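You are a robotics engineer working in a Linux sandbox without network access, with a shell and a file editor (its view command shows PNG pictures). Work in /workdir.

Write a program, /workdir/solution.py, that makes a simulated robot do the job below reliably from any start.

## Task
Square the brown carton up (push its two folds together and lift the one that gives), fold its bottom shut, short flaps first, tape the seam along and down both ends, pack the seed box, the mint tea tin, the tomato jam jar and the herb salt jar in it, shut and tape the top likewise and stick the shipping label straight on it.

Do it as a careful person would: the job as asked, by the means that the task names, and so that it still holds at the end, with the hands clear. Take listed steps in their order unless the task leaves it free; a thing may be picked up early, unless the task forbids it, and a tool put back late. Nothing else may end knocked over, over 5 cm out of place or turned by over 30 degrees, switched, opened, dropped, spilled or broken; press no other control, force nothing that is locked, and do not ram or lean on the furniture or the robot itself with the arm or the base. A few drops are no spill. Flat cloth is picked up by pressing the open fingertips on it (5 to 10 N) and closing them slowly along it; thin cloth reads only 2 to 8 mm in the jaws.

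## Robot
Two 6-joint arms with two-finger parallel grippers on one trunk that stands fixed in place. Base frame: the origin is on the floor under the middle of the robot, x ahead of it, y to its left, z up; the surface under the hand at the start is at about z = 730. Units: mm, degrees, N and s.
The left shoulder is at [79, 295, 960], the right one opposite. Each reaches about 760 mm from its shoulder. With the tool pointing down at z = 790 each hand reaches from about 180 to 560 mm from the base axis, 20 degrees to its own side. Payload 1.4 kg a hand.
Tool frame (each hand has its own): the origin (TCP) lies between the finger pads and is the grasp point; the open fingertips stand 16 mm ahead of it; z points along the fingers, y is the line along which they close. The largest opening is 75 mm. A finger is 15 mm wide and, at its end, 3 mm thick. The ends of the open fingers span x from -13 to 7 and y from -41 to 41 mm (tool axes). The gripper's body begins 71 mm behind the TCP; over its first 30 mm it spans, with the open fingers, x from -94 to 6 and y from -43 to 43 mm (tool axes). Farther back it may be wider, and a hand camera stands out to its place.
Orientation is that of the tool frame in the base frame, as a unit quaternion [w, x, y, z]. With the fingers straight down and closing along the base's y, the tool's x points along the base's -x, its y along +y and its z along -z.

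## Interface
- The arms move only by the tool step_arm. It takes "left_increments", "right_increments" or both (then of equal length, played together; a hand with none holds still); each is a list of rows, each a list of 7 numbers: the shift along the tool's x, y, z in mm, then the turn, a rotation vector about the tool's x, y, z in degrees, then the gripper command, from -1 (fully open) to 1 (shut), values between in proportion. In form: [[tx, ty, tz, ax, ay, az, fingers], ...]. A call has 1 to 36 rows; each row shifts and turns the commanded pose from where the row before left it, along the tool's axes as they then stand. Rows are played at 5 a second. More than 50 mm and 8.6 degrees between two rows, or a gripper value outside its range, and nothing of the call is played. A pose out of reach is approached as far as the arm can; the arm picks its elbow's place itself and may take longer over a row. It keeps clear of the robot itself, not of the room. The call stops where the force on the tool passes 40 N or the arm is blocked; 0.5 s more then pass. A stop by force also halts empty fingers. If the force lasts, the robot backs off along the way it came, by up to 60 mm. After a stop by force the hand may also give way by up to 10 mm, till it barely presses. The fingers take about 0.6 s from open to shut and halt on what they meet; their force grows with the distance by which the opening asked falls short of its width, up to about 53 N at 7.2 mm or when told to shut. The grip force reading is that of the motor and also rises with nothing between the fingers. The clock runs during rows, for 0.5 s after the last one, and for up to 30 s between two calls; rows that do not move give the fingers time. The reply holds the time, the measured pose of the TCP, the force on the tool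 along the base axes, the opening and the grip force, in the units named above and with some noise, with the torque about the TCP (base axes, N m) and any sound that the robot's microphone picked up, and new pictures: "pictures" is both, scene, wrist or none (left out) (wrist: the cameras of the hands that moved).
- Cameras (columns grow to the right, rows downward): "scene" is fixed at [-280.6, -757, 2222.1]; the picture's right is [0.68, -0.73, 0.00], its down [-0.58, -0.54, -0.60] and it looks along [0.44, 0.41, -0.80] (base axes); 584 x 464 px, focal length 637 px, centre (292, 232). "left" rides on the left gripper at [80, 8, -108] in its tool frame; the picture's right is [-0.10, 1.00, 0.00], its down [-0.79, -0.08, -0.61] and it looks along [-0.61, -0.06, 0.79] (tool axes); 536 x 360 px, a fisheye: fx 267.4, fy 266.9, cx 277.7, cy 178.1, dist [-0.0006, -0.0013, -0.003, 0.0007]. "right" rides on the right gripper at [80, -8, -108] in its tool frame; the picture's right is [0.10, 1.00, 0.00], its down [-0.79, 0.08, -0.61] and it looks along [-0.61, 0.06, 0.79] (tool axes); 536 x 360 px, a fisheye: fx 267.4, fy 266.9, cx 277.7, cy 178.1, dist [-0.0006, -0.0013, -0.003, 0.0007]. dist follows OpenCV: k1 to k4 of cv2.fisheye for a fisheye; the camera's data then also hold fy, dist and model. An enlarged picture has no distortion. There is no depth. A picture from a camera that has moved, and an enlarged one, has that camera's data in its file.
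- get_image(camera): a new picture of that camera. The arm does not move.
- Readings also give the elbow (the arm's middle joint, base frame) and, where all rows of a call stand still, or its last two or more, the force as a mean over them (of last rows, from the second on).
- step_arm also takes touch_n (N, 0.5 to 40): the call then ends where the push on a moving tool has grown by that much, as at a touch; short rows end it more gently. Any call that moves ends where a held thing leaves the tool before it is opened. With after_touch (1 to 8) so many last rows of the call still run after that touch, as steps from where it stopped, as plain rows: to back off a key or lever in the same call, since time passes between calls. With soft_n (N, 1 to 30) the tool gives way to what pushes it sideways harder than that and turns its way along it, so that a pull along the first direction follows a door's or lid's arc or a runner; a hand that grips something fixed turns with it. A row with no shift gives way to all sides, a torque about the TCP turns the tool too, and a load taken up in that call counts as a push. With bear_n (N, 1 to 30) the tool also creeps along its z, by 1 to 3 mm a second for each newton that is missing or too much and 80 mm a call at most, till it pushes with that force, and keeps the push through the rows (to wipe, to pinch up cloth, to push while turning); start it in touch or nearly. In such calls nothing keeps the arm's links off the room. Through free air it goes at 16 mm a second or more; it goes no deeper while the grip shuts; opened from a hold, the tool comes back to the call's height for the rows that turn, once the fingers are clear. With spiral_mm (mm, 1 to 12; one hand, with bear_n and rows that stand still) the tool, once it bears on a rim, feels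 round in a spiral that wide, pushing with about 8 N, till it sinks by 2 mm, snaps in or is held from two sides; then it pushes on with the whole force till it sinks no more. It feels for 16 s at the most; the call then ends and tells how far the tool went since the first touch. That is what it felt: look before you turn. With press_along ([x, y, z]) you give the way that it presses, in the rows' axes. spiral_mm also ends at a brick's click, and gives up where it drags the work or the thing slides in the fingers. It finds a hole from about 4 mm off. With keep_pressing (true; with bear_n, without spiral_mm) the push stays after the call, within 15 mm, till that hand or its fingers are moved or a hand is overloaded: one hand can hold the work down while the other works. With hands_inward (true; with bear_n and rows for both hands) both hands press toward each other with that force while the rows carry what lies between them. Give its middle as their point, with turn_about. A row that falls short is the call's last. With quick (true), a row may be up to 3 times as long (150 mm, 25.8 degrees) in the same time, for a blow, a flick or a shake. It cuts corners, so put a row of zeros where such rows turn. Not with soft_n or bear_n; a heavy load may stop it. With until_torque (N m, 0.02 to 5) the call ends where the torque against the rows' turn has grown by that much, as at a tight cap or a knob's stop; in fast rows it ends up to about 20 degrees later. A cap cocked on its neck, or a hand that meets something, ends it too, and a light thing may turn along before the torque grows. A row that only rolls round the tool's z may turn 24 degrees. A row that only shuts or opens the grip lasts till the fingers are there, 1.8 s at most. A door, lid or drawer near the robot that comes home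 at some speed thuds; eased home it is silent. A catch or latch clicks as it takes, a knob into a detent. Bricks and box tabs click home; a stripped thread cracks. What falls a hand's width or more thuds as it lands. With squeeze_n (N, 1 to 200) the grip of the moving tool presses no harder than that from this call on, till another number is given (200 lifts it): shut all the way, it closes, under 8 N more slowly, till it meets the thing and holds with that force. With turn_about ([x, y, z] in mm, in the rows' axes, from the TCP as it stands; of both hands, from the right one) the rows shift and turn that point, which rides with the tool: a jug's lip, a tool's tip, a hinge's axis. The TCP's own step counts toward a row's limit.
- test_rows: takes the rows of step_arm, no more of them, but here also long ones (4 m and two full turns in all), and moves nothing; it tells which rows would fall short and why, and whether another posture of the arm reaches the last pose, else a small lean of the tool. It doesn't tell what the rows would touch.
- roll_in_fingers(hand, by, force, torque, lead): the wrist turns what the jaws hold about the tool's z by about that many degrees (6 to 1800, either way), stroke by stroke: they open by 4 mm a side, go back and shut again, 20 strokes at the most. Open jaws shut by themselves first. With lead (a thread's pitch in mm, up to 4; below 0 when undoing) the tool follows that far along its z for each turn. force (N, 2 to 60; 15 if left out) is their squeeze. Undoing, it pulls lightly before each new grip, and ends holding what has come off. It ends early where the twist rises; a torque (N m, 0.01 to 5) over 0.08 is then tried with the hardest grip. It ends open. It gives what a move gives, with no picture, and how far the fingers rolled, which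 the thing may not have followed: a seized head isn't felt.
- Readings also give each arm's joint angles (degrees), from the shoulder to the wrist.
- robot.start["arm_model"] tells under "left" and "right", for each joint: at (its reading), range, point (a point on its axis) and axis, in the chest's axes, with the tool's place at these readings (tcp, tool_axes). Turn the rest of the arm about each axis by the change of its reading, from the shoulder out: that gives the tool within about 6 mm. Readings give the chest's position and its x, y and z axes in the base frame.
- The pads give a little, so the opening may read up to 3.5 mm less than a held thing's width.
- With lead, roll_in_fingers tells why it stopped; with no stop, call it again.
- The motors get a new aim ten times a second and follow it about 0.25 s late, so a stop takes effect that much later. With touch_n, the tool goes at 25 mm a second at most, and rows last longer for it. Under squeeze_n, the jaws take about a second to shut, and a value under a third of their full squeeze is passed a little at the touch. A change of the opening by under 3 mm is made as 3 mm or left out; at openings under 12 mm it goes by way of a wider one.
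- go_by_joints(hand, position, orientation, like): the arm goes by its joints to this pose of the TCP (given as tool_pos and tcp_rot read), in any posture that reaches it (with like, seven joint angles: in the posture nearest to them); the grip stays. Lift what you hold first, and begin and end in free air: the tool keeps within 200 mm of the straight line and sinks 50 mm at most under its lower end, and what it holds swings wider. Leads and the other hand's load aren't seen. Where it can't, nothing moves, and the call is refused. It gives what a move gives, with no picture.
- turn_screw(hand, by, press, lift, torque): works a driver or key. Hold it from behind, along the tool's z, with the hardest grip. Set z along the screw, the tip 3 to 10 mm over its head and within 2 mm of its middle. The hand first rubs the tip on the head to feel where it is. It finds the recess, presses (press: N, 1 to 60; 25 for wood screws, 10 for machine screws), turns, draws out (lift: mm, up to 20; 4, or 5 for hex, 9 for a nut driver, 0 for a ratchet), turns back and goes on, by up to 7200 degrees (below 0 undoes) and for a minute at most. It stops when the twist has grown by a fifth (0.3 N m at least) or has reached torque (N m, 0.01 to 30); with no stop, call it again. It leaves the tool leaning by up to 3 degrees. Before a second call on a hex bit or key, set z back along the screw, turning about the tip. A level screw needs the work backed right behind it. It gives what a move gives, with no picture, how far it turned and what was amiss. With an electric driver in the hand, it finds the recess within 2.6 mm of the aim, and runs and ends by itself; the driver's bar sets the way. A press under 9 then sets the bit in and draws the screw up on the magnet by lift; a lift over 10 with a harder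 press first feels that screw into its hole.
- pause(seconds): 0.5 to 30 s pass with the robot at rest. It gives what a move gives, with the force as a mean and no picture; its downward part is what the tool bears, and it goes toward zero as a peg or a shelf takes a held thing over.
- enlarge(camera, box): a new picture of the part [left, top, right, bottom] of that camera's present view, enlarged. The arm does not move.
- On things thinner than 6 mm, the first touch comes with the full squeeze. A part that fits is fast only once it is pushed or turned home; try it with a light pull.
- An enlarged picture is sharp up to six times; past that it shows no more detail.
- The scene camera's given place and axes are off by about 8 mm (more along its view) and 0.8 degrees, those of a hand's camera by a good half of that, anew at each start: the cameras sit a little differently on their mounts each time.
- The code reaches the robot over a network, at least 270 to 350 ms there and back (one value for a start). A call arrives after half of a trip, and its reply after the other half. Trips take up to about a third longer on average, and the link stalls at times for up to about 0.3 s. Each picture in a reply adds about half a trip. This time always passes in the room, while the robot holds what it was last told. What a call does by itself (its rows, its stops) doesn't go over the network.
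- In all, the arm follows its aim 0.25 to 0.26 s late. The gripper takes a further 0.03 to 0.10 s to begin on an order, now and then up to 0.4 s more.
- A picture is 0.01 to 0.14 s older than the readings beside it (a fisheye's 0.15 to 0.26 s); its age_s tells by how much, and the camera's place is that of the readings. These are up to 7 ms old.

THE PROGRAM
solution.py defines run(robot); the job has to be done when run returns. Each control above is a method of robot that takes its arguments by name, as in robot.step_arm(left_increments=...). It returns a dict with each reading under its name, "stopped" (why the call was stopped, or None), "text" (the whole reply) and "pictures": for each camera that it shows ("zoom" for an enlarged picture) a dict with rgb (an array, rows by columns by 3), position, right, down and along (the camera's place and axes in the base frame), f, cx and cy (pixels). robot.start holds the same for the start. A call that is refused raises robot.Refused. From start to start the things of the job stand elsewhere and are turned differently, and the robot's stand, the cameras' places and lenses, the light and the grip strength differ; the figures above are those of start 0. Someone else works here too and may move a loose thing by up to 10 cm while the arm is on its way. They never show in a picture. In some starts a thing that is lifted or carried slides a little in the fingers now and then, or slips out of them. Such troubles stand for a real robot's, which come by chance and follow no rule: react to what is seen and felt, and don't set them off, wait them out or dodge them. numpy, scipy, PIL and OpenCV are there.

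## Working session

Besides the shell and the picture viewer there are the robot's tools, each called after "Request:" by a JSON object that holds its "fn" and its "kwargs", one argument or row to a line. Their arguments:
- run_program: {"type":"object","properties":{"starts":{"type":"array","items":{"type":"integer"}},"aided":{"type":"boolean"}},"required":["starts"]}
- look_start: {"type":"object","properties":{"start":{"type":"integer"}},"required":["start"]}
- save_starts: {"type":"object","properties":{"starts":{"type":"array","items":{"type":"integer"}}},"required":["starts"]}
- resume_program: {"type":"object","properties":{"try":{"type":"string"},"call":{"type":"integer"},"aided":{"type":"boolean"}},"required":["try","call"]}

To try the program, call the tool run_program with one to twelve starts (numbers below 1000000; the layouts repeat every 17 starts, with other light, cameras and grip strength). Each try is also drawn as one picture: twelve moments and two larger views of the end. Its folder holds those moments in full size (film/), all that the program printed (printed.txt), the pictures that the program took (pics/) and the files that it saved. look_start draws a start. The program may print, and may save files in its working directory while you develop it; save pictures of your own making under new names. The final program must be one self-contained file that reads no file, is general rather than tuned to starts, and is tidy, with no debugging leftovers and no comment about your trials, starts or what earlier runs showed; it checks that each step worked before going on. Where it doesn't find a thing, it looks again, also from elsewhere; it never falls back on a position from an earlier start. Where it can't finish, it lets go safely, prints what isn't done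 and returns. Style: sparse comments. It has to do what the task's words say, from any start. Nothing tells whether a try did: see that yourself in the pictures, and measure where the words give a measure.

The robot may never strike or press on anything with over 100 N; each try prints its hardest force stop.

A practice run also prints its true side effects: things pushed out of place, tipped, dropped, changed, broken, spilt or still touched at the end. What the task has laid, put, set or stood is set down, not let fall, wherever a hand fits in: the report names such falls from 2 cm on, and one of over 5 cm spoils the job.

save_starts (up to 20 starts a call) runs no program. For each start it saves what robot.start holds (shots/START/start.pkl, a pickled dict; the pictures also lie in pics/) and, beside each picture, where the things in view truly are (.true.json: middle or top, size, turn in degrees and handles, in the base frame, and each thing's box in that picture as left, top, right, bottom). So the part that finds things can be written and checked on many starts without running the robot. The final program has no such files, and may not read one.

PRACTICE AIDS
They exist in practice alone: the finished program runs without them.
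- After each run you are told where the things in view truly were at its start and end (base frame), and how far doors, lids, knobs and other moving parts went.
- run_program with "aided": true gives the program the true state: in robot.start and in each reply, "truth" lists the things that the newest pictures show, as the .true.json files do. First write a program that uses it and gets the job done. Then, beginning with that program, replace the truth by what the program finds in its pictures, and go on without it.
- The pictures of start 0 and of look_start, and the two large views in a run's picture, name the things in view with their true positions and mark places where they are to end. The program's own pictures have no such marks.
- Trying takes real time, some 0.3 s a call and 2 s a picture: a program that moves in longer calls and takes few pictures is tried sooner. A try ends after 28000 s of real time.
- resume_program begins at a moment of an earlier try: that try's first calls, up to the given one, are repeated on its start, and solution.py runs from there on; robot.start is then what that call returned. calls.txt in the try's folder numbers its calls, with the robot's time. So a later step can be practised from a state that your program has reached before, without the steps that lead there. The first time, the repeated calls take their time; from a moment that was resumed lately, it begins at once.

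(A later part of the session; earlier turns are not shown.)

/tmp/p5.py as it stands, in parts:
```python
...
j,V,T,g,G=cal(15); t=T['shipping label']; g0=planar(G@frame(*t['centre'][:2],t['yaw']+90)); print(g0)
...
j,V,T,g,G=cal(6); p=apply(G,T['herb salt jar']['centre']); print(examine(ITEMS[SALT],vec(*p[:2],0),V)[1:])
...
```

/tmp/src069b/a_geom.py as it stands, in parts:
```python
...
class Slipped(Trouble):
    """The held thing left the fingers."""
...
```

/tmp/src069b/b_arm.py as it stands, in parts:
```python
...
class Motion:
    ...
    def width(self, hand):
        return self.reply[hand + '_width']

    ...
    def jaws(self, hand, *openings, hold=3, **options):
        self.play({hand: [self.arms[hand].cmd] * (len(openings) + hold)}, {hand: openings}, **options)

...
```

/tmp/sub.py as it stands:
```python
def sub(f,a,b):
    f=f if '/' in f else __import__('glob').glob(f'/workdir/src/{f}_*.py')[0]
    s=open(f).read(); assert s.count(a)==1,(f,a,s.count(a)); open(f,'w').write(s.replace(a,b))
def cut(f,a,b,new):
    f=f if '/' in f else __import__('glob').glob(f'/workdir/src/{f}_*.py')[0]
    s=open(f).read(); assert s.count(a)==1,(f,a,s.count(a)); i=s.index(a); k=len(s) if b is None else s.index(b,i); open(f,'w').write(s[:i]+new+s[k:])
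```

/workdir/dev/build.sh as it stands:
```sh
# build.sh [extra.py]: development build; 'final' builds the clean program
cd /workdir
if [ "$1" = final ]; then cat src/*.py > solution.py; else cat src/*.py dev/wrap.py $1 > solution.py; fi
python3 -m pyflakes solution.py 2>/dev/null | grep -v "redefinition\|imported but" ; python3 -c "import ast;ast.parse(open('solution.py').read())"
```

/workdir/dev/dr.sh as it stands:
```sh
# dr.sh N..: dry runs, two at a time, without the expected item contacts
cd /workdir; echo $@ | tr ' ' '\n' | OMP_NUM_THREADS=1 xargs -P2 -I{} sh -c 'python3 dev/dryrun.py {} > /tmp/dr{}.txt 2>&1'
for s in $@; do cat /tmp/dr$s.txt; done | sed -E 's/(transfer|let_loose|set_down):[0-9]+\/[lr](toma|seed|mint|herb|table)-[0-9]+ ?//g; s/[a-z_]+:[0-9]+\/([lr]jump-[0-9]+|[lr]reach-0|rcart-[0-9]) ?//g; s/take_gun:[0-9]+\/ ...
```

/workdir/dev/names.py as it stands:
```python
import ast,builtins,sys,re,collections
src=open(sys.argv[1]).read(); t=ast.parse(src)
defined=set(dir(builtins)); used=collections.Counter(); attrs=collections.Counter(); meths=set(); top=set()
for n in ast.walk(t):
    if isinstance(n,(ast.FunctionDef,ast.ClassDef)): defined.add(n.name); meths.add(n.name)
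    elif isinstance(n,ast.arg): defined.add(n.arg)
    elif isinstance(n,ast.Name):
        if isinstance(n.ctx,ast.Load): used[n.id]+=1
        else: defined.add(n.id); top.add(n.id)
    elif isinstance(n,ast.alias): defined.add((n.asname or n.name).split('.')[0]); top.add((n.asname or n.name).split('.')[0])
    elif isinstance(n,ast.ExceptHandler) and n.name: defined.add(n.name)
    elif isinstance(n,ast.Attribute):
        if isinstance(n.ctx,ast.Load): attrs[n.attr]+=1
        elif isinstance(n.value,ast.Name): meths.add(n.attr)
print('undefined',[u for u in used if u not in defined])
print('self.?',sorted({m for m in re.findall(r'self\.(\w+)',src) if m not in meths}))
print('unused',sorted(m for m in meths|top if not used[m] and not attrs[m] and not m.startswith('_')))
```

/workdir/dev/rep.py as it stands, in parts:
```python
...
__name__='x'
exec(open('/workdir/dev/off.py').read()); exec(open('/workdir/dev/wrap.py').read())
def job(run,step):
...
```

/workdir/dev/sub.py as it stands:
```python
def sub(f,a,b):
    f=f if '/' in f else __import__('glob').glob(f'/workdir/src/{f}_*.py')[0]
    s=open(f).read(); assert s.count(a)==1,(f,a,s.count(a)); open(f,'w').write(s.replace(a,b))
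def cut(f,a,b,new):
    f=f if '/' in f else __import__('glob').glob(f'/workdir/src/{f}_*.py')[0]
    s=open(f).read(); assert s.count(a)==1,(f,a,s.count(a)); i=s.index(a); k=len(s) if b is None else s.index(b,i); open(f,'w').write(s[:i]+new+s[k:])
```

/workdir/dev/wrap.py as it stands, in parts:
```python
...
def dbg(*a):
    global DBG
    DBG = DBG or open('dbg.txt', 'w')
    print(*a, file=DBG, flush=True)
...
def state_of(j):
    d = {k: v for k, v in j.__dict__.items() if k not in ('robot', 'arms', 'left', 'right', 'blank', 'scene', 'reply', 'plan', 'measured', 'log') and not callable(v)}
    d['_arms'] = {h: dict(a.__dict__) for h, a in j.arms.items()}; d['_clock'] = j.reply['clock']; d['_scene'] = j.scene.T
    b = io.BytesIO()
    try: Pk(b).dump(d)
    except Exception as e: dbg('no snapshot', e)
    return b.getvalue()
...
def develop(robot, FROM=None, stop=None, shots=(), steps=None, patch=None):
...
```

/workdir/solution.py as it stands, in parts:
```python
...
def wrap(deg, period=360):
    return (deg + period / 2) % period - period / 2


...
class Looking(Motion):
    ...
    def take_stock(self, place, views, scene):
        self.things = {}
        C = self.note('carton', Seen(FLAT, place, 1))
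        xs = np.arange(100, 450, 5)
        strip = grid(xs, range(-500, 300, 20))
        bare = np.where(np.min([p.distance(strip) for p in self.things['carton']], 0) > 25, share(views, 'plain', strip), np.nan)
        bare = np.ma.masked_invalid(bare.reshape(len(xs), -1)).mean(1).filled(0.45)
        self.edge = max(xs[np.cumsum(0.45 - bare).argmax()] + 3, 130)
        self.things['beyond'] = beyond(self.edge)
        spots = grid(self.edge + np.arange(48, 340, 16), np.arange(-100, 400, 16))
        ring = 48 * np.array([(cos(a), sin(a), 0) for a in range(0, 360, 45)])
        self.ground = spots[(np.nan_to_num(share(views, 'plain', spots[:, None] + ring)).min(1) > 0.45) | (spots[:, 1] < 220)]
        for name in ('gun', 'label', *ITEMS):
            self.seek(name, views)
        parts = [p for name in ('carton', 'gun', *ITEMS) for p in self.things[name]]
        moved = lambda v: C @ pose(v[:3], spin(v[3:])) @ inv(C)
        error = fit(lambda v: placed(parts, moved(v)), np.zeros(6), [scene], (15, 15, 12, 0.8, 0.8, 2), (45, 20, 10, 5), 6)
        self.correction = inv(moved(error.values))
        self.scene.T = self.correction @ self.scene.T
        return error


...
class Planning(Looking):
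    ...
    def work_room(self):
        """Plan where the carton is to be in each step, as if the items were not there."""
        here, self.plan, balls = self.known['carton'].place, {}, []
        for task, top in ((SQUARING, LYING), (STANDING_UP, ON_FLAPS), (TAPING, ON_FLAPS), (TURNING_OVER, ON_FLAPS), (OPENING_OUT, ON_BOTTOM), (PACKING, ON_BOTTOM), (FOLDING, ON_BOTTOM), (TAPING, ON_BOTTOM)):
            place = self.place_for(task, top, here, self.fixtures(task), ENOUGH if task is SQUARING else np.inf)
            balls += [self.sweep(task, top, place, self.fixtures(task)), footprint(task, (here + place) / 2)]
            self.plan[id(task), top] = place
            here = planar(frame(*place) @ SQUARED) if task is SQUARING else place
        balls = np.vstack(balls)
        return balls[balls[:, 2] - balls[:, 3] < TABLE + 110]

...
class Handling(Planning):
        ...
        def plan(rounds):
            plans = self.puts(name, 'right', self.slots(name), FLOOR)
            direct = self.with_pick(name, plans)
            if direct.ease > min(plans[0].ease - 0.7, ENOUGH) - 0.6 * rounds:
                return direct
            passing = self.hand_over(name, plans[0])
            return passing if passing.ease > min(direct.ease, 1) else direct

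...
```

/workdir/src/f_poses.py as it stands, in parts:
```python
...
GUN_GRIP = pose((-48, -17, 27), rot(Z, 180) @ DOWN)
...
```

```bash
cd /workdir; cat > /tmp/ed.py <<'E'
exec(open('/tmp/sub.py').read())
sub('g',"here, self.plan, balls = self.known['carton'].place, {}, []","here, balls = self.known['carton'].place, []")
sub('g',"            self.plan[id(task), top] = place\n","")
sub('e',"        self.scene.T = self.correction @ self.scene.T\n        return error\n","        self.scene.T = self.correction @ self.scene.T\n")
sub('/workdir/dev/wrap.py',"'reply', 'plan', 'measured', 'log')","'reply', 'views', 'measured', 'log')")
E
python3 /tmp/ed.py; sh dev/build.sh final; python3 dev/names.py solution.py; cat dev/dryrun.py | head -70
```

```text
undefined []
self.? []
unused ['run']
# kinematic dry run of the whole job on layouts: python3 dev/dryrun.py 0 1 2
__name__='x'
exec(open('/workdir/dev/pl1.py').read())
import traceback,collections
I=lambda v:'('+','.join('%.0f'%x for x in v)+')' if v is not None else '-'
def where(): return next(f'{f.name}:{f.lineno}' for f in traceback.extract_stack()[::-1] if f.filename=='<string>' and f.name not in ('play','move','both','jaws','<lambda>','approach','travel','rise','<dictcomp>'))
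def dry(s,verbose=False):
    global fit,examine,share
    j=setup(s); bad={}; clock=[0]; marks=[]
    fit=lambda shape,g,*a,**k: Fit(np.array(g,float),0.9,100,np.zeros(len(g)))
    examine=lambda parts,place,*a: Seen(parts,place,1)
    share=lambda v,c,p: np.ones(len(p))
    j.view=lambda *a: None; j.glance=lambda *a: []; j.check_grip=lambda *a: None; j.rest=lambda s: None
    j.force=lambda h: vec(0,40,0); j.tape_sounds=lambda: ['rip']*9
    j.survey=lambda: None
    def flag(k,v):
        k=(where(),k); bad[k]=min(bad.get(k,99),v)
    def play(paths,openings=None,**o):
        n=max(map(len,paths.values())); clock[0]+=n/5+0.85
        for i in range(n):
            B={}
            for h,arm in j.arms.items():
                if h in paths:
                    T=paths[h][min(i,len(paths[h])-1)]
                    if openings and h in openings: arm.opening=openings[h][min(i,len(openings[h])-1)]
                    mm,deg=gap(arm.cmd,T)
                    if mm>49 or deg>8.5: flag(h[0]+'jump',-max(mm,deg))
                    arm.cmd=T
                q,m=arm.solve(arm.cmd); B[h]=arm.balls(q)
                if h in paths:
                    if m<0: flag(h[0]+'reach',m)
                    if i%2 and i<n-1: continue
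                    c=clearance(B[h],BODY)
                    if c<0: flag(h[0]+'body',c)
                    for name,parts in j.things.items():
                        if name=='carton':
                            nb=len(B[h])-len(arm.carried)-len(PALM)-2*len(FINGER)
                            c=clearance(np.vstack([B[h][:nb],B[h][nb+2*len(FINGER):nb+2*len(FINGER)+len(PALM)]]),parts[::3])
                        else: c=clearance(B[h],parts)
                        if c<0: flag(h[0]+name[:4],c)
                    c=(B[h][:,2]-B[h][:,3]).min()-TABLE
                    if c<-12: flag(h[0]+'table',c)
            if len(B)==2 and not(i%2 and i<n-1):
                c=spacing(*B.values())
                if c<0: flag('arms',c)
        for h in paths: j.arms[h].read=j.arms[h].chain(j.arms[h].last_stop)[0] if j.arms[h].last_stop.any() else j.arms[h].cmd
    j.play=play
    for name in ('settle','transfer','slide_flat','shift_gun','draw_near','true_up'):
        def w(*a,f=getattr(j,name),name=name,**k):
            t=clock[0]; r=f(*a,**k)
            if clock[0]>t: marks.append(name[:5]+(I(j.box[:3]) if name=='settle' else a[1].hand[0]+a[0][:2] if name=='transfer' else ''))
            return r
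        setattr(j,name,w)
    t=time.time()
    try:
        for k,(what,step) in enumerate(j.steps()):
            step(); marks.append(f'|{k}')
            if k==2: j.box[3]=87
    except Exception: print(traceback.format_exc()[-500:])
    print(s,'clock %.0f cpu %.0f'%(clock[0],time.time()-t),*marks)
    print('   ',*[f'{w}/{k}{v:.0f}' for (w,k),v in bad.items()],flush=True)
for s in map(int,sys.argv[1:]): dry(s)
```

```bash
cd /workdir; time sh dev/dr.sh 5 6 8 2; cat > dev/t_inject.py <<'E'
def run(robot):
    def steps(j):
        rng = np.random.default_rng(int(abs(robot.start['right_force'][0] * 1000 + robot.start['left_tool_pos'][0] * 10 + robot.start['right_tool_pos'][1] * 10)))
        kind = rng.choice(['gun', 'item', None], p=(0.5, 0.3, 0.2)); count = [int(rng.choice([1, 2, 3, 3, 4] if kind == 'gun' else [1, 2, 3, 4, 5]))]
        f = rng.uniform(0.15, 1); print('inject', kind, count, end=' '); armed = [False]
        def arm_it():
            play = j.play
            def dropping(paths, openings=None, **o):
                h = list(paths)[0]; stack = [s.name for s in traceback.extract_stack()]
                if stack[-2] == 'travel' and len(j.arms[h].carried) and (kind == 'gun' and len(j.right.carried) > 1 and j.grip is GUN_GRIP or kind == 'item' and 'set_down' in stack and 'pack' in stack):
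                    count[0] -= 1
                    if count[0] == 0:
                        P = paths[h]; k = max(int(f * (len(P) - 4)), 1)
                        play({h: P[:k + 3]}, {h: [0] * k + [j.width(h) + 12]}); dbg('DROP at %.2f' % f)
                        j.jaws(h, 0, hold=3)
                        raise Slipped('test drop')
                return play(paths, openings, **o)
            j.play = dropping
        arm_it()
        return j.steps()
    develop(robot, steps=steps, shots=('ends',))
E
sh dev/build.sh dev/t_inject.py
```

```text
5 clock 1319 cpu 76 translto |0 |1 |2 true_ |3 settl(485,-135,41) shift |4 |5 settl(470,-165,8) translse transrse translmi transrmi translto transrto translhe transrhe |6 settl(485,-165,0) |7 settl(470,-135,36) |8 shift |9 settl(485,-135,30) |10
    0 spread_flaps:1764/rreach-1 lay_tape:2107/arms-3 
6 clock 1273 cpu 81 translto |0 slide |1 |2 true_ |3 settl(485,-135,41) shift |4 |5 settl(470,-165,8) translse transrse translmi transrmi transrto translhe transrhe |6 settl(485,-165,0) |7 settl(470,-135,36) |8 shift |9 settl(485,-135,30) |10
    0 spread_flaps:1764/rreach-1 lay_tape:2107/arms-3 
8 clock 1320 cpu 66 translse translto |0 |1 |2 true_ |3 settl(425,-150,36) shift |4 settl(425,-150,16) |5 settl(425,-150,8) translse transrse translmi transrmi translto transrto translhe transrhe |6 settl(440,-195,-8) |7 settl(425,-150,31) |8 shift |9 |10
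    transfer:1441/llabe-3 set_down:1458/llabe-1 lay_tape:2107/arms-2 
2 clock 1428 cpu 88 translmi translto |0 slide |1 |2 true_ |3 settl(470,-195,36) shift |4 settl(485,-195,16) |5 settl(470,-165,16) settl(470,-165,8) draw_ draw_ translse transrse translmi transrmi translto transrto translhe transrhe |6 settl(485,-165,0) |7 settl(470,-135,36) |8 shift |9 settl(485,-135,30) |10
    drag_flat:1666/ltable-12 drag:1506/lseed-17 drag:1507/lseed-20 lay_tape:2107/arms-3 
real	2m50.585s
user	5m11.204s
sys	0m0.421s
```

Request:
{"fn": "run_program", "kwargs": {
  "starts": [52,53,55,56,57,58,59,61,62,64,65,67],
  "aided": true
}}

```text
start 52: the program ran to its end; ended at 1650 s after 542 calls; force stops 0; side effects: none; picture: runs/071_start52/film.png
truly, at the start (base frame, mm): brown carton middle [439.0, -191.0, 732.0], turned -70.0 degrees; seed box middle [426.0, 6.0, 745.0], turned 131.0 degrees; brown carton inside top [397.0, -206.0, 813.0], turned -70.0 degrees; mint tea tin middle [296.0, 235.0, 762.0], turned -89.0 degrees; tomato jam jar middle [303.0, 24.0, 761.0], turned -46.0 degrees; herb salt jar middle [394.0, 164.0, 759.0], turned -74.0 degrees; shipping label middle [597.0, 36.0, 805.0], turned -114.0 degrees; brown carton left bottom flap middle [345.0, -188.0, 738.0], turned to 0.0 degrees (shut 90.0, open 0.0); wooden tray middle [430.0, 496.0, 747.0], turned -90.0 degrees; brown carton front bottom flap middle [354.0, -223.0, 732.0], turned to 0.0 degrees (shut 90.0, open 0.0); brown carton left wall middle [427.0, -158.0, 738.0], turned to 2.0 degrees (shut 90.0, open 0.0); brown carton back bottom flap middle [409.0, -373.0, 741.0], turned to 0.0 degrees (shut 90.0, open 0.0); brown carton left top flap middle [509.0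, -128.0, 738.0], turned to 0.0 degrees (shut 90.0, open 0.0); brown carton front top flap middle [525.0, -159.0, 732.0], turned to 0.0 degrees (shut 90.0, open 0.0); brown carton back wall middle [495.0, -341.0, 741.0], turned to 178.0 degrees (shut 90.0, open 0.0); brown carton right bottom flap middle [425.0, -404.0, 735.0], turned to -0.0 degrees (shut 90.0, open 0.0)
truly, at the end (base frame, mm): brown carton middle [545.0, -133.0, 782.0], turned -71.0 degrees; shipping label middle [437.0, -184.0, 836.0], turned -162.0 degrees; brown carton back top flap middle [429.0, -173.0, 833.0], turned to 89.9 degrees (shut 90.0, open 0.0); brown carton right top flap middle [493.0, -232.0, 829.0], turned to 89.7 degrees (shut 90.0, open 0.0); brown carton back wall middle [390.0, -187.0, 782.0], turned to 90.1 degrees (shut 90.0, open 0.0); brown carton right wall middle [506.0, -271.0, 782.0], turned to 89.9 degrees (shut 90.0, open 0.0); brown carton front top flap middle [507.0, -147.0, 833.0], turned to 89.9 degrees (shut 90.0, open 0.0); brown carton left top flap middle [443.0, -88.0, 829.0], turned to 89.7 degrees (shut 90.0, open 0.0); wooden tray middle [430.0, 496.0, 747.0], turned -90.0 degrees; brown carton right bottom flap middle [493.0, -232.0, 735.0], turned to 89.7 degrees (shut 90.0, open 0.0); brown carton left wall middle [430.0, -50.0, 782.0], turned to 89.9 degrees (shut 90.0, open 0.0)
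truly, parts that move: brown carton left bottom flap turns from 90 (shut) to 0 (open) degrees: 0 at the start, 0 to 107.2 on the way, 89.7 at the end; brown carton front bottom flap turns from 90 (shut) to 0 (open) degrees: 0 at the start, -0.7 to 90.3 on the way, 90 at the end; brown carton left wall turns from 90 (shut) to 0 (open) degrees: 2 at the start, 2 to 135 on the way, 89.9 at the end; brown carton back bottom flap turns from 90 (shut) to 0 (open) degrees: 0 at the start, -18.5 to 90.3 on the way, 90 at the end; brown carton left top flap turns from 90 (shut) to 0 (open) degrees: 0 at the start, 0 to 98.9 on the way, 89.7 at the end; brown carton front top flap turns from 90 (shut) to 0 (open) degrees: 0 at the start, -10.6 to 90.1 on the way, 89.9 at the end; brown carton back wall turns from 90 (shut) to 0 (open) degrees: 178 at the start, 45 to 178 on the way, 90.1 at the end; brown carton right bottom flap turns from 90 (shut) to 0 (open) degrees: -0 at the start, -0 to 110.3 on the way, 89.7 at the end
inject None [2] 0:0 1:185 2:295 3:353 4:510 5:693 6:772 7:1171 8:1317 9:1481 10:1514 END
t1650 real 3481 cpu 183

start 53: the program ran to its end; ended at 1153 s after 371 calls; force stops 0; side effects: none; picture: runs/071_start53/film.png
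truly, at the start (base frame, mm): brown carton middle [514.0, -158.0, 732.0], turned -96.0 degrees; seed box middle [716.0, -10.0, 745.0], turned 98.0 degrees; brown carton inside top [470.0, -154.0, 813.0], turned -96.0 degrees; mint tea tin middle [402.0, 155.0, 762.0], turned 0.0 degrees; tomato jam jar middle [510.0, 41.0, 761.0], turned 177.0 degrees; herb salt jar middle [521.0, 170.0, 759.0], turned 111.0 degrees; shipping label middle [698.0, 140.0, 805.0], turned -116.0 degrees; brown carton front bottom flap middle [423.0, -149.0, 732.0], turned to 0.0 degrees (shut 90.0, open 0.0); brown carton left bottom flap middle [431.0, -114.0, 738.0], turned to 0.0 degrees (shut 90.0, open 0.0); brown carton back bottom flap middle [407.0, -308.0, 741.0], turned to 0.0 degrees (shut 90.0, open 0.0); brown carton left wall middle [518.0, -123.0, 738.0], turned to 2.0 degrees (shut 90.0, open 0.0); brown carton right bottom flap middle [408.0, -343.0, 735.0], turned to -0.0 degrees (shut 90.0, open 0.0); brown carton back wall middle [498.0, -317.0, 741.0], turned to 178.0 degrees (shut 90.0, open 0.0); brown carton left top flap middle [605.0, -132.0, 738.0], turned to 0.0 degrees (shut 90.0, open 0.0); brown carton front top flap middle [605.0, -167.0, 732.0], turned to 0.0 degrees (shut 90.0, open 0.0); wooden tray middle [530.0, 546.0, 747.0], turned -90.0 degrees
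truly, at the end (base frame, mm): brown carton middle [549.0, -165.0, 782.0], turned -83.0 degrees; seed box middle [545.0, 90.0, 745.0], turned 108.0 degrees; mint tea tin middle [402.0, 155.0, 762.0], turned 0.0 degrees; tomato jam jar middle [440.0, 246.0, 761.0], turned 145.0 degrees; herb salt jar middle [521.0, 170.0, 759.0], turned 111.0 degrees; shipping label middle [698.0, 140.0, 805.0], turned -116.0 degrees; brown carton back top flap middle [385.0, -184.0, 874.0], turned to -1.4 degrees (shut 90.0, open 0.0); brown carton right top flap middle [481.0, -290.0, 870.0], turned to 0.0 degrees (shut 90.0, open 0.0); brown carton back wall middle [386.0, -184.0, 782.0], turned to 90.2 degrees (shut 90.0, open 0.0); brown carton right wall middle [481.0, -290.0, 782.0], turned to 89.8 degrees (shut 90.0, open 0.0); brown carton front top flap middle [550.0, -164.0, 874.0], turned to -1.5 degrees (shut 90.0, open 0.0); brown carton right bottom flap middle [476.0, -250.0, 735.0], turned to 89.8 degrees (shut 90.0, open 0.0); brown carton left top flap middle [454.0, -58.0, 870.0], turned to 0.0 degrees (shut 90.0, open 0.0); brown carton back bottom flap middle [426.0, -179.0, 732.0], turned to 90.0 degrees (shut 90.0, open 0.0); red tape gun middle [530.0, -516.0, 759.0], turned 38.0 degrees; brown carton front bottom flap middle [508.0, -169.0, 732.0], turned to 90.1 degrees (shut 90.0, open 0.0)
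truly, parts that move: brown carton front bottom flap turns from 90 (shut) to 0 (open) degrees: 0 at the start, 0 to 90.3 on the way, 90.1 at the end; brown carton left bottom flap turns from 90 (shut) to 0 (open) degrees: 0 at the start, 0 to 109.4 on the way, 89.8 at the end; brown carton back bottom flap turns from 90 (shut) to 0 (open) degrees: 0 at the start, -18.3 to 90.3 on the way, 90 at the end; brown carton left wall turns from 90 (shut) to 0 (open) degrees: 2 at the start, 2 to 135 on the way, 89.8 at the end; brown carton right bottom flap turns from 90 (shut) to 0 (open) degrees: -0 at the start, -0 to 111.2 on the way, 89.8 at the end; brown carton back wall turns from 90 (shut) to 0 (open) degrees: 178 at the start, 45 to 178 on the way, 90.2 at the end; brown carton left top flap turns from 90 (shut) to 0 (open) degrees: 0 at the start, 0 to 0 on the way, 0 at the end; brown carton front top flap turns from 90 (shut) to 0 (open) degrees: 0 at the start, -8.9 to 1.4 on the way, -1.5 at the end
inject gun [3] 0:0 1:142 2:251 3:307 4:466 5:659 6:739 seed box: the jaws read 0.0 mm
seed box: the jaws read 0.0 mm
seed box: the jaws read 0.0 mm
seed box: the jaws read 0.0 mm
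Traceback (most recent call last):
  File "solution.py", line 2361, in develop
    step()
    ~~~~^^
  File "solution.py", line 1901, in fill
    self.pack()
    ~~~~~~~~~^^
  File "solution.py", line 1628, in pack
    self.bring(name, choose)
    ~~~~~~~~~~^^^^^^^^^^^^^^
  File "solution.py", line 1542, in bring
    raise Trouble(f'the {name} could not be moved')
<run_path>.Trouble: the seed box could not be moved

t1152 real 2407 cpu 161

start 55: the program ran to its end; ended at 1621 s after 510 calls; force stops 0; side effects: none; picture: runs/071_start55/film.png
truly, at the start (base frame, mm): brown carton middle [410.0, -137.0, 732.0], turned -90.0 degrees; seed box middle [415.0, 60.0, 745.0], turned -82.0 degrees; brown carton inside top [365.0, -137.0, 813.0], turned -90.0 degrees; mint tea tin middle [280.0, 249.0, 762.0], turned 134.0 degrees; tomato jam jar middle [281.0, 71.0, 761.0], turned -89.0 degrees; herb salt jar middle [371.0, 170.0, 759.0], turned 123.0 degrees; shipping label middle [545.0, 128.0, 805.0], turned -90.0 degrees; brown carton front bottom flap middle [319.0, -137.0, 732.0], turned to 0.0 degrees (shut 90.0, open 0.0); brown carton left bottom flap middle [323.0, -102.0, 738.0], turned to 0.0 degrees (shut 90.0, open 0.0); brown carton back bottom flap middle [319.0, -297.0, 741.0], turned to 0.0 degrees (shut 90.0, open 0.0); brown carton left wall middle [410.0, -102.0, 738.0], turned to 2.0 degrees (shut 90.0, open 0.0); wooden tray middle [430.0, 546.0, 747.0], turned -90.0 degrees; brown carton right bottom flap middle [323.0, -332.0, 735.0], turned to -0.0 degrees (shut 90.0, open 0.0); brown carton back wall middle [410.0, -297.0, 741.0], turned to 178.0 degrees (shut 90.0, open 0.0); brown carton right wall middle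 [410.0, -332.0, 735.0], turned to 2.0 degrees (shut 90.0, open 0.0); brown carton left top flap middle [497.0, -102.0, 738.0], turned to 0.0 degrees (shut 90.0, open 0.0)
truly, at the end (base frame, mm): brown carton middle [498.0, -98.0, 782.0], turned -56.0 degrees; shipping label middle [403.0, -169.0, 835.0], turned -147.0 degrees; brown carton back top flap middle [396.0, -167.0, 833.0], turned to 90.0 degrees (shut 90.0, open 0.0); brown carton back wall middle [362.0, -190.0, 782.0], turned to 90.1 degrees (shut 90.0, open 0.0); brown carton right top flap middle [473.0, -207.0, 829.0], turned to 89.8 degrees (shut 90.0, open 0.0); brown carton right wall middle [495.0, -241.0, 782.0], turned to 89.9 degrees (shut 90.0, open 0.0); brown carton front top flap middle [464.0, -121.0, 833.0], turned to 90.1 degrees (shut 90.0, open 0.0); brown carton left top flap middle [387.0, -81.0, 829.0], turned to 89.8 degrees (shut 90.0, open 0.0); red tape gun middle [438.0, -552.0, 759.0], turned 6.0 degrees; wooden tray middle [430.0, 546.0, 747.0], turned -90.0 degrees; brown carton left wall middle [364.0, -47.0, 782.0], turned to 89.9 degrees (shut 90.0, open 0.0)
truly, parts that move: brown carton front bottom flap turns from 90 (shut) to 0 (open) degrees: 0 at the start, -0.1 to 90.3 on the way, 90 at the end; brown carton left bottom flap turns from 90 (shut) to 0 (open) degrees: 0 at the start, 0 to 109.1 on the way, 89.7 at the end; brown carton back bottom flap turns from 90 (shut) to 0 (open) degrees: 0 at the start, -18.7 to 90.3 on the way, 90 at the end; brown carton left wall turns from 90 (shut) to 0 (open) degrees: 2 at the start, 2 to 135 on the way, 89.9 at the end; brown carton right bottom flap turns from 90 (shut) to 0 (open) degrees: -0 at the start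, -0 to 108.4 on the way, 89.7 at the end; brown carton back wall turns from 90 (shut) to 0 (open) degrees: 178 at the start, 45 to 178 on the way, 90.1 at the end; brown carton right wall turns from 90 (shut) to 0 (open) degrees: 2 at the start, 2 to 135 on the way, 89.9 at the end; brown carton left top flap turns from 90 (shut) to 0 (open) degrees: 0 at the start, 0 to 97.4 on the way, 89.8 at the end
inject None [5] 0:0 1:204 2:314 3:368 4:496 5:679 6:732 7:1183 8:1336 9:1488 10:1514 END
t1621 real 3363 cpu 151

start 56: the program ran to its end; ended at 1648 s after 535 calls; force stops 0; side effects: none; picture: runs/071_start56/film.png
truly, at the start (base frame, mm): seed box middle [560.0, 273.0, 745.0], turned 175.0 degrees; brown carton inside top [465.0, -87.0, 813.0], turned -90.0 degrees; mint tea tin middle [405.0, 245.0, 762.0], turned 32.0 degrees; tomato jam jar middle [416.0, 142.0, 761.0], turned -158.0 degrees; herb salt jar middle [670.0, 65.0, 759.0], turned -66.0 degrees; shipping label middle [645.0, 178.0, 805.0], turned -90.0 degrees; brown carton left bottom flap middle [423.0, -52.0, 738.0], turned to 0.0 degrees (shut 90.0, open 0.0); brown carton front bottom flap middle [419.0, -87.0, 732.0], turned to 0.0 degrees (shut 90.0, open 0.0); brown carton back bottom flap middle [419.0, -247.0, 741.0], turned to 0.0 degrees (shut 90.0, open 0.0); brown carton left wall middle [510.0, -52.0, 738.0], turned to 2.0 degrees (shut 90.0, open 0.0); brown carton right bottom flap middle [423.0, -282.0, 735.0], turned to -0.0 degrees (shut 90.0, open 0.0); brown carton back wall middle [510.0, -247.0, 741.0], turned to 178.0 degrees (shut 90.0, open 0.0); brown carton right wall middle [510.0, -282.0, 735.0], turned to 2.0 degrees (shut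 90.0, open 0.0); brown carton left top flap middle [597.0, -52.0, 738.0], turned to 0.0 degrees (shut 90.0, open 0.0); brown carton front top flap middle [601.0, -87.0, 732.0], turned to 0.0 degrees (shut 90.0, open 0.0); label feeder middle [671.0, 178.0, 767.0], turned -90.0 degrees
truly, at the end (base frame, mm): brown carton middle [567.0, -54.0, 782.0], turned -47.0 degrees; shipping label middle [487.0, -144.0, 836.0], turned -138.0 degrees; brown carton back top flap middle [476.0, -137.0, 833.0], turned to 90.0 degrees (shut 90.0, open 0.0); brown carton back wall middle [446.0, -165.0, 782.0], turned to 89.7 degrees (shut 90.0, open 0.0); brown carton right top flap middle [558.0, -165.0, 829.0], turned to 89.7 degrees (shut 90.0, open 0.0); brown carton left top flap middle [454.0, -54.0, 829.0], turned to 89.7 degrees (shut 90.0, open 0.0); brown carton front top flap middle [537.0, -82.0, 833.0], turned to 90.0 degrees (shut 90.0, open 0.0); brown carton back bottom flap middle [476.0, -137.0, 732.0], turned to 90.0 degrees (shut 90.0, open 0.0); brown carton right wall middle [585.0, -195.0, 782.0], turned to 90.3 degrees (shut 90.0, open 0.0); red tape gun middle [540.0, -496.0, 759.0], turned 6.0 degrees; brown carton left wall middle [427.0, -24.0, 782.0], turned to 90.3 degrees (shut 90.0, open 0.0)
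truly, parts that move: brown carton left bottom flap turns from 90 (shut) to 0 (open) degrees: 0 at the start, 0 to 109.9 on the way, 89.7 at the end; brown carton front bottom flap turns from 90 (shut) to 0 (open) degrees: 0 at the start, 0 to 90.3 on the way, 90 at the end; brown carton back bottom flap turns from 90 (shut) to 0 (open) degrees: 0 at the start, -16.4 to 90.3 on the way, 90 at the end; brown carton left wall turns from 90 (shut) to 0 (open) degrees: 2 at the start, 2 to 135 on the way, 90.3 at the end; brown carton right bottom flap turns from 90 (shut) to 0 (open) degrees: -0 at the start, -0 to 110.3 on the way, 89.7 at the end; brown carton back wall turns from 90 (shut) to 0 (open) degrees: 178 at the start, 45 to 178 on the way, 89.7 at the end; brown carton right wall turns from 90 (shut) to 0 (open) degrees: 2 at the start, 2 to 135 on the way, 90.3 at the end; brown carton left top flap turns from 90 (shut) to 0 (open) degrees: 0 at the start, 0 to 96 on the way, 89.7 at the end
inject gun [2] 0:0 1:159 2:242 3:296 4:422 Mishap: test drop
5:683 6:739 mint tea tin: the jaws read 0.0 mm
7:1210 8:1356 9:1516 10:1541 END
t1648 real 3512 cpu 171

start 57: the program ran to its end; ended at 1730 s after 541 calls; force stops 0; side effects: none; picture: runs/071_start57/film.png
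truly, at the start (base frame, mm): brown carton middle [468.0, -93.0, 732.0], turned -74.0 degrees; seed box middle [647.0, 27.0, 745.0], turned 126.0 degrees; brown carton inside top [425.0, -105.0, 813.0], turned -74.0 degrees; mint tea tin middle [450.0, 218.0, 762.0], turned -144.0 degrees; tomato jam jar middle [411.0, 108.0, 761.0], turned -159.0 degrees; herb salt jar middle [570.0, 338.0, 759.0], turned -17.0 degrees; shipping label middle [651.0, 180.0, 805.0], turned -92.0 degrees; brown carton left bottom flap middle [374.0, -84.0, 738.0], turned to 0.0 degrees (shut 90.0, open 0.0); brown carton front bottom flap middle [380.0, -118.0, 732.0], turned to 0.0 degrees (shut 90.0, open 0.0); brown carton left wall middle [458.0, -59.0, 738.0], turned to 2.0 degrees (shut 90.0, open 0.0); brown carton back bottom flap middle [426.0, -272.0, 741.0], turned to 0.0 degrees (shut 90.0, open 0.0); brown carton right bottom flap middle [439.0, -304.0, 735.0], turned to -0.0 degrees (shut 90.0, open 0.0); brown carton left top flap middle [542.0, -34.0, 738.0], turned to 0.0 degrees (shut 90.0, open 0.0); brown carton back wall middle [513.0, -246.0, 741.0], turned to 178.0 degrees (shut 90.0, open 0.0); brown carton front top flap middle [556.0, -67.0, 732.0], turned to 0.0 degrees (shut 90.0, open 0.0); brown carton right wall middle [523.0, -280.0, 735.0], turned to 2.0 degrees (shut 90.0, open 0.0)
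truly, at the end (base frame, mm): brown carton middle [574.0, -57.0, 782.0], turned -47.0 degrees; shipping label middle [494.0, -150.0, 835.0], turned -138.0 degrees; brown carton back top flap middle [484.0, -141.0, 833.0], turned to 90.1 degrees (shut 90.0, open 0.0); brown carton back wall middle [455.0, -169.0, 782.0], turned to 89.7 degrees (shut 90.0, open 0.0); brown carton right top flap middle [567.0, -168.0, 829.0], turned to 89.8 degrees (shut 90.0, open 0.0); brown carton left top flap middle [462.0, -58.0, 829.0], turned to 89.8 degrees (shut 90.0, open 0.0); red tape gun middle [553.0, -455.0, 759.0], turned -4.0 degrees; brown carton front top flap middle [545.0, -85.0, 833.0], turned to 90.1 degrees (shut 90.0, open 0.0); brown carton back bottom flap middle [484.0, -141.0, 732.0], turned to 90.0 degrees (shut 90.0, open 0.0); brown carton right wall middle [595.0, -198.0, 782.0], turned to 90.3 degrees (shut 90.0, open 0.0); brown carton left wall middle [434.0, -28.0, 782.0], turned to 90.3 degrees (shut 90.0, open 0.0)
truly, parts that move: brown carton left bottom flap turns from 90 (shut) to 0 (open) degrees: 0 at the start, 0 to 109 on the way, 89.7 at the end; brown carton front bottom flap turns from 90 (shut) to 0 (open) degrees: 0 at the start, -0.9 to 90.3 on the way, 90 at the end; brown carton left wall turns from 90 (shut) to 0 (open) degrees: 2 at the start, 2 to 135 on the way, 90.3 at the end; brown carton back bottom flap turns from 90 (shut) to 0 (open) degrees: 0 at the start, -17.1 to 90.3 on the way, 90 at the end; brown carton right bottom flap turns from 90 (shut) to 0 (open) degrees: -0 at the start, -0 to 110.8 on the way, 89.7 at the end; brown carton left top flap turns from 90 (shut) to 0 (open) degrees: 0 at the start, 0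 to 96.1 on the way, 89.8 at the end; brown carton back wall turns from 90 (shut) to 0 (open) degrees: 178 at the start, 45 to 178 on the way, 89.7 at the end; brown carton front top flap turns from 90 (shut) to 0 (open) degrees: 0 at the start, -9.3 to 90.3 on the way, 90.1 at the end
inject item [1] 0:0 1:166 2:283 3:338 4:469 5:664 6:749 seed box: test drop
seed box: the jaws read 0.0 mm
7:1265 8:1412 9:1579 10:1604 END
t1730 real 3649 cpu 151

start 58: the program ran to its end; ended at 1577 s after 519 calls; force stops 0; side effects: none; picture: runs/071_start58/film.png
truly, at the start (base frame, mm): brown carton middle [407.0, -204.0, 732.0], turned -77.0 degrees; seed box middle [447.0, 42.0, 745.0], turned 57.0 degrees; brown carton inside top [364.0, -214.0, 813.0], turned -77.0 degrees; mint tea tin middle [447.0, 166.0, 762.0], turned -138.0 degrees; tomato jam jar middle [321.0, 18.0, 761.0], turned 130.0 degrees; herb salt jar middle [357.0, 138.0, 759.0], turned -34.0 degrees; shipping label middle [596.0, 52.0, 805.0], turned -82.0 degrees; brown carton front bottom flap middle [318.0, -225.0, 732.0], turned to 0.0 degrees (shut 90.0, open 0.0); brown carton left bottom flap middle [314.0, -190.0, 738.0], turned to 0.0 degrees (shut 90.0, open 0.0); brown carton left wall middle [400.0, -170.0, 738.0], turned to 2.0 degrees (shut 90.0, open 0.0); brown carton back bottom flap middle [354.0, -381.0, 741.0], turned to 0.0 degrees (shut 90.0, open 0.0); brown carton back wall middle [443.0, -360.0, 741.0], turned to 178.0 degrees (shut 90.0, open 0.0); wooden tray middle [430.0, 496.0, 747.0], turned -90.0 degrees; brown carton right bottom flap middle [366.0, -414.0, 735.0], turned to -0.0 degrees (shut 90.0, open 0.0); brown carton left top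 flap middle [485.0, -150.0, 738.0], turned to 0.0 degrees (shut 90.0, open 0.0); brown carton front top flap middle [496.0, -184.0, 732.0], turned to 0.0 degrees (shut 90.0, open 0.0)
truly, at the end (base frame, mm): brown carton middle [507.0, -207.0, 782.0], turned -82.0 degrees; shipping label middle [395.0, -231.0, 835.0], turned -173.0 degrees; brown carton back top flap middle [385.0, -225.0, 833.0], turned to 90.0 degrees (shut 90.0, open 0.0); brown carton right top flap middle [436.0, -294.0, 829.0], turned to 89.7 degrees (shut 90.0, open 0.0); brown carton back wall middle [345.0, -230.0, 782.0], turned to 90.1 degrees (shut 90.0, open 0.0); brown carton right wall middle [442.0, -335.0, 782.0], turned to 89.9 degrees (shut 90.0, open 0.0); brown carton front top flap middle [466.0, -213.0, 833.0], turned to 90.0 degrees (shut 90.0, open 0.0); brown carton left top flap middle [415.0, -143.0, 829.0], turned to 89.7 degrees (shut 90.0, open 0.0); brown carton back bottom flap middle [385.0, -225.0, 732.0], turned to 90.0 degrees (shut 90.0, open 0.0); wooden tray middle [430.0, 496.0, 747.0], turned -90.0 degrees; brown carton left wall middle [409.0, -103.0, 782.0], turned to 89.9 degrees (shut 90.0, open 0.0)
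truly, parts that move: brown carton front bottom flap turns from 90 (shut) to 0 (open) degrees: 0 at the start, -1.2 to 90.3 on the way, 90 at the end; brown carton left bottom flap turns from 90 (shut) to 0 (open) degrees: 0 at the start, 0 to 109 on the way, 89.7 at the end; brown carton left wall turns from 90 (shut) to 0 (open) degrees: 2 at the start, 2 to 135 on the way, 89.9 at the end; brown carton back bottom flap turns from 90 (shut) to 0 (open) degrees: 0 at the start, -18.7 to 90.3 on the way, 90 at the end; brown carton back wall turns from 90 (shut) to 0 (open) degrees: 178 at the start, 45 to 178 on the way, 90.1 at the end; brown carton right bottom flap turns from 90 (shut) to 0 (open) degrees: -0 at the start, -0 to 110.2 on the way, 89.7 at the end; brown carton left top flap turns from 90 (shut) to 0 (open) degrees: 0 at the start, 0 to 97.4 on the way, 89.7 at the end; brown carton front top flap turns from 90 (shut) to 0 (open) degrees: 0 at the start, -10.4 to 90.3 on the way, 90 at the end
inject item [3] 0:0 1:188 2:300 3:354 4:483 5:670 6:722 mint tea tin: test drop
7:1106 8:1254 9:1420 10:1443 END
t1577 real 3370 cpu 164

start 59: the program ran to its end; ended at 1781 s after 595 calls; force stops 0; side effects: parcel seeds was dropped, not set down; seed box was let fall 22 cm into its place; picture: runs/071_start59/film.png
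truly, at the start (base frame, mm): brown carton middle [460.0, -137.0, 732.0], turned -90.0 degrees; seed box middle [498.0, 88.0, 745.0], turned 154.0 degrees; brown carton inside top [415.0, -137.0, 813.0], turned -90.0 degrees; mint tea tin middle [384.0, 212.0, 762.0], turned -20.0 degrees; tomato jam jar middle [361.0, 18.0, 761.0], turned 155.0 degrees; herb salt jar middle [469.0, 184.0, 759.0], turned -72.0 degrees; shipping label middle [595.0, 128.0, 805.0], turned -90.0 degrees; brown carton front bottom flap middle [369.0, -137.0, 732.0], turned to 0.0 degrees (shut 90.0, open 0.0); brown carton back bottom flap middle [369.0, -297.0, 741.0], turned to 0.0 degrees (shut 90.0, open 0.0); brown carton left bottom flap middle [373.0, -102.0, 738.0], turned to 0.0 degrees (shut 90.0, open 0.0); brown carton back wall middle [460.0, -297.0, 741.0], turned to 178.0 degrees (shut 90.0, open 0.0); brown carton left wall middle [460.0, -102.0, 738.0], turned to 2.0 degrees (shut 90.0, open 0.0); brown carton front top flap middle [551.0, -137.0, 732.0], turned to 0.0 degrees (shut 90.0, open 0.0); brown carton back top flap middle [551.0, -297.0, 741.0], turned to 0.0 degrees (shut 90.0, open 0.0); brown carton left top flap middle [547.0, -102.0, 738.0], turned to 0.0 degrees (shut 90.0, open 0.0); wooden tray middle [480.0, 546.0, 747.0], turned -90.0 degrees
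truly, at the end (base frame, mm): brown carton middle [374.0, 149.0, 782.0], turned -72.0 degrees; shipping label middle [595.0, 128.0, 805.0], turned -90.0 degrees; brown carton left top flap middle [271.0, 197.0, 831.0], turned to 87.5 degrees (shut 90.0, open 0.0); brown carton front top flap middle [347.0, 139.0, 861.0], turned to 46.0 degrees (shut 90.0, open 0.0); brown carton left wall middle [259.0, 235.0, 783.0], turned to 91.2 degrees (shut 90.0, open 0.0); brown carton back top flap middle [242.0, 108.0, 866.0], turned to 37.5 degrees (shut 90.0, open 0.0); brown carton right top flap middle [321.0, 53.0, 831.0], turned to 88.0 degrees (shut 90.0, open 0.0); brown carton back wall middle [218.0, 100.0, 783.0], turned to 88.8 degrees (shut 90.0, open 0.0); red tape gun middle [481.0, -547.0, 759.0], turned 31.0 degrees; wooden tray middle [480.0, 546.0, 747.0], turned -90.0 degrees; brown carton right wall middle [333.0, 14.0, 783.0], turned to 91.2 degrees (shut 90.0, open 0.0); brown carton right bottom flap middle [321.0, 52.0, 736.0], turned to 89.7 degrees (shut 90.0, open 0.0)
truly, parts that move: brown carton front bottom flap turns from 90 (shut) to 0 (open) degrees: 0 at the start, -1.2 to 90.3 on the way, 89.9 at the end; brown carton back bottom flap turns from 90 (shut) to 0 (open) degrees: 0 at the start, -18.3 to 90.3 on the way, 89.9 at the end; brown carton left bottom flap turns from 90 (shut) to 0 (open) degrees: 0 at the start, 0 to 111.9 on the way, 89.7 at the end; brown carton back wall turns from 90 (shut) to 0 (open) degrees: 178 at the start, 45 to 178 on the way, 88.8 at the end; brown carton left wall turns from 90 (shut) to 0 (open) degrees: 2 at the start, 2 to 135 on the way, 91.2 at the end; brown carton front top flap turns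 from 90 (shut) to 0 (open) degrees: 0 at the start, -10.4 to 89.3 on the way, 46 at the end; brown carton back top flap turns from 90 (shut) to 0 (open) degrees: 0 at the start, -9.9 to 75.2 on the way, 37.5 at the end; brown carton left top flap turns from 90 (shut) to 0 (open) degrees: 0 at the start, -0.2 to 97 on the way, 87.5 at the end
inject item [2] 0:0 1:219 2:299 3:348 4:472 Mishap: stopped in row 28 (right hand): the held thing left the tool; the commanded pose is now the measured one
5:910 6:989 seed box: test drop
7:1290 8:1435 Mishap: stopped in row 6 (right hand): the held thing left the tool; the commanded pose is now the measured one
Mishap: stopped in row 19 (right hand): the held thing left the tool; the commanded pose is now the measured one
y", line 1318, in locate_standing
    return self.locate(*((self.top, g) for g in guesses), hands=hands)
           ~~~~~~~~~~~^^^^^^^^^^^^^^^^^^^^^^^^^^^^^^^^^^^^^^^^^^^^^^^^
  File "solution.py", line 2305, in wrapped
    try: r = f(*a, **k)
             ~^^^^^^^^^
  File "solution.py", line 1312, in locate
    raise Trouble('the carton is not as it should be')
<run_path>.Trouble: the carton is not as it should be

t1781 real 3751 cpu 187

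start 61: the program ran to its end; ended at 1650 s after 546 calls; force stops 0; side effects: none; picture: runs/071_start61/film.png
truly, at the start (base frame, mm): brown carton middle [360.0, -237.0, 732.0], turned -90.0 degrees; seed box middle [383.0, -24.0, 745.0], turned -135.0 degrees; brown carton inside top [315.0, -237.0, 813.0], turned -90.0 degrees; mint tea tin middle [226.0, 143.0, 762.0], turned 56.0 degrees; tomato jam jar middle [228.0, -81.0, 761.0], turned 12.0 degrees; herb salt jar middle [342.0, 90.0, 759.0], turned 73.0 degrees; shipping label middle [495.0, 28.0, 805.0], turned -90.0 degrees; wooden tray middle [380.0, 446.0, 747.0], turned -90.0 degrees; brown carton left bottom flap middle [273.0, -202.0, 738.0], turned to 0.0 degrees (shut 90.0, open 0.0); brown carton left wall middle [360.0, -202.0, 738.0], turned to 2.0 degrees (shut 90.0, open 0.0); brown carton front bottom flap middle [269.0, -237.0, 732.0], turned to 0.0 degrees (shut 90.0, open 0.0); brown carton back bottom flap middle [269.0, -397.0, 741.0], turned to 0.0 degrees (shut 90.0, open 0.0); brown carton left top flap middle [447.0, -202.0, 738.0], turned to 0.0 degrees (shut 90.0, open 0.0); brown carton back wall middle [360.0, -397.0, 741.0], turned to 178.0 degrees (shut 90.0, open 0.0); brown carton front top flap middle [451.0, -237.0, 732.0], turned to 0.0 degrees (shut 90.0, open 0.0); brown carton back top flap middle [451.0, -397.0, 741.0], turned to 0.0 degrees (shut 90.0, open 0.0)
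truly, at the end (base frame, mm): brown carton middle [515.0, -164.0, 782.0], turned -62.0 degrees; shipping label middle [410.0, -224.0, 835.0], turned -152.0 degrees; brown carton back top flap middle [404.0, -217.0, 833.0], turned to 90.0 degrees (shut 90.0, open 0.0); brown carton back wall middle [368.0, -237.0, 782.0], turned to 87.9 degrees (shut 90.0, open 0.0); brown carton right top flap middle [479.0, -267.0, 829.0], turned to 89.8 degrees (shut 90.0, open 0.0); brown carton left top flap middle [404.0, -134.0, 829.0], turned to 89.8 degrees (shut 90.0, open 0.0); wooden tray middle [380.0, 446.0, 747.0], turned -90.0 degrees; brown carton front top flap middle [479.0, -184.0, 833.0], turned to 90.0 degrees (shut 90.0, open 0.0); brown carton right wall middle [497.0, -303.0, 782.0], turned to 92.1 degrees (shut 90.0, open 0.0); brown carton left wall middle [386.0, -98.0, 782.0], turned to 92.1 degrees (shut 90.0, open 0.0); red tape gun middle [392.0, -646.0, 759.0], turned 14.0 degrees
truly, parts that move: brown carton left bottom flap turns from 90 (shut) to 0 (open) degrees: 0 at the start, 0 to 109.8 on the way, 89.7 at the end; brown carton left wall turns from 90 (shut) to 0 (open) degrees: 2 at the start, 2 to 135 on the way, 92.1 at the end; brown carton front bottom flap turns from 90 (shut) to 0 (open) degrees: 0 at the start, -19.2 to 90.3 on the way, 90 at the end; brown carton back bottom flap turns from 90 (shut) to 0 (open) degrees: 0 at the start, -6.9 to 90.3 on the way, 90 at the end; brown carton left top flap turns from 90 (shut) to 0 (open) degrees: 0 at the start, 0 to 96.8 on the way, 89.8 at the end; brown carton back wall turns from 90 (shut) to 0 (open) degrees: 178 at the start, 45 to 178 on the way, 87.9 at the end; brown carton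 front top flap turns from 90 (shut) to 0 (open) degrees: 0 at the start, -8.7 to 90.3 on the way, 90 at the end; brown carton back top flap turns from 90 (shut) to 0 (open) degrees: 0 at the start, -25.4 to 90.3 on the way, 90 at the end
inject item [2] 0:0 1:162 2:282 3:337 4:490 5:674 6:749 seed box: test drop
7:1193 8:1346 9:1521 10:1521 END
t1650 real 3548 cpu 212

start 62: the program ran to its end; ended at 1533 s after 493 calls; force stops 0; side effects: none; picture: runs/071_start62/film.png
truly, at the start (base frame, mm): brown carton middle [510.0, -87.0, 732.0], turned -90.0 degrees; seed box middle [680.0, 35.0, 745.0], turned 99.0 degrees; brown carton inside top [465.0, -87.0, 813.0], turned -90.0 degrees; mint tea tin middle [482.0, 286.0, 762.0], turned 114.0 degrees; tomato jam jar middle [384.0, 95.0, 761.0], turned -162.0 degrees; herb salt jar middle [561.0, 230.0, 759.0], turned 112.0 degrees; shipping label middle [645.0, 178.0, 805.0], turned -90.0 degrees; brown carton left bottom flap middle [423.0, -52.0, 738.0], turned to 0.0 degrees (shut 90.0, open 0.0); brown carton front bottom flap middle [419.0, -87.0, 732.0], turned to 0.0 degrees (shut 90.0, open 0.0); brown carton back bottom flap middle [419.0, -247.0, 741.0], turned to 0.0 degrees (shut 90.0, open 0.0); brown carton left wall middle [510.0, -52.0, 738.0], turned to 2.0 degrees (shut 90.0, open 0.0); brown carton right bottom flap middle [423.0, -282.0, 735.0], turned to -0.0 degrees (shut 90.0, open 0.0); wooden tray middle [530.0, 596.0, 747.0], turned -90.0 degrees; brown carton back wall middle [510.0, -247.0, 741.0], turned to 178.0 degrees (shut 90.0, open 0.0); brown carton right wall middle [510.0, -282.0, 735.0], turned to 2.0 degrees (shut 90.0, open 0.0); brown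 carton left top flap middle [597.0, -52.0, 738.0], turned to 0.0 degrees (shut 90.0, open 0.0)
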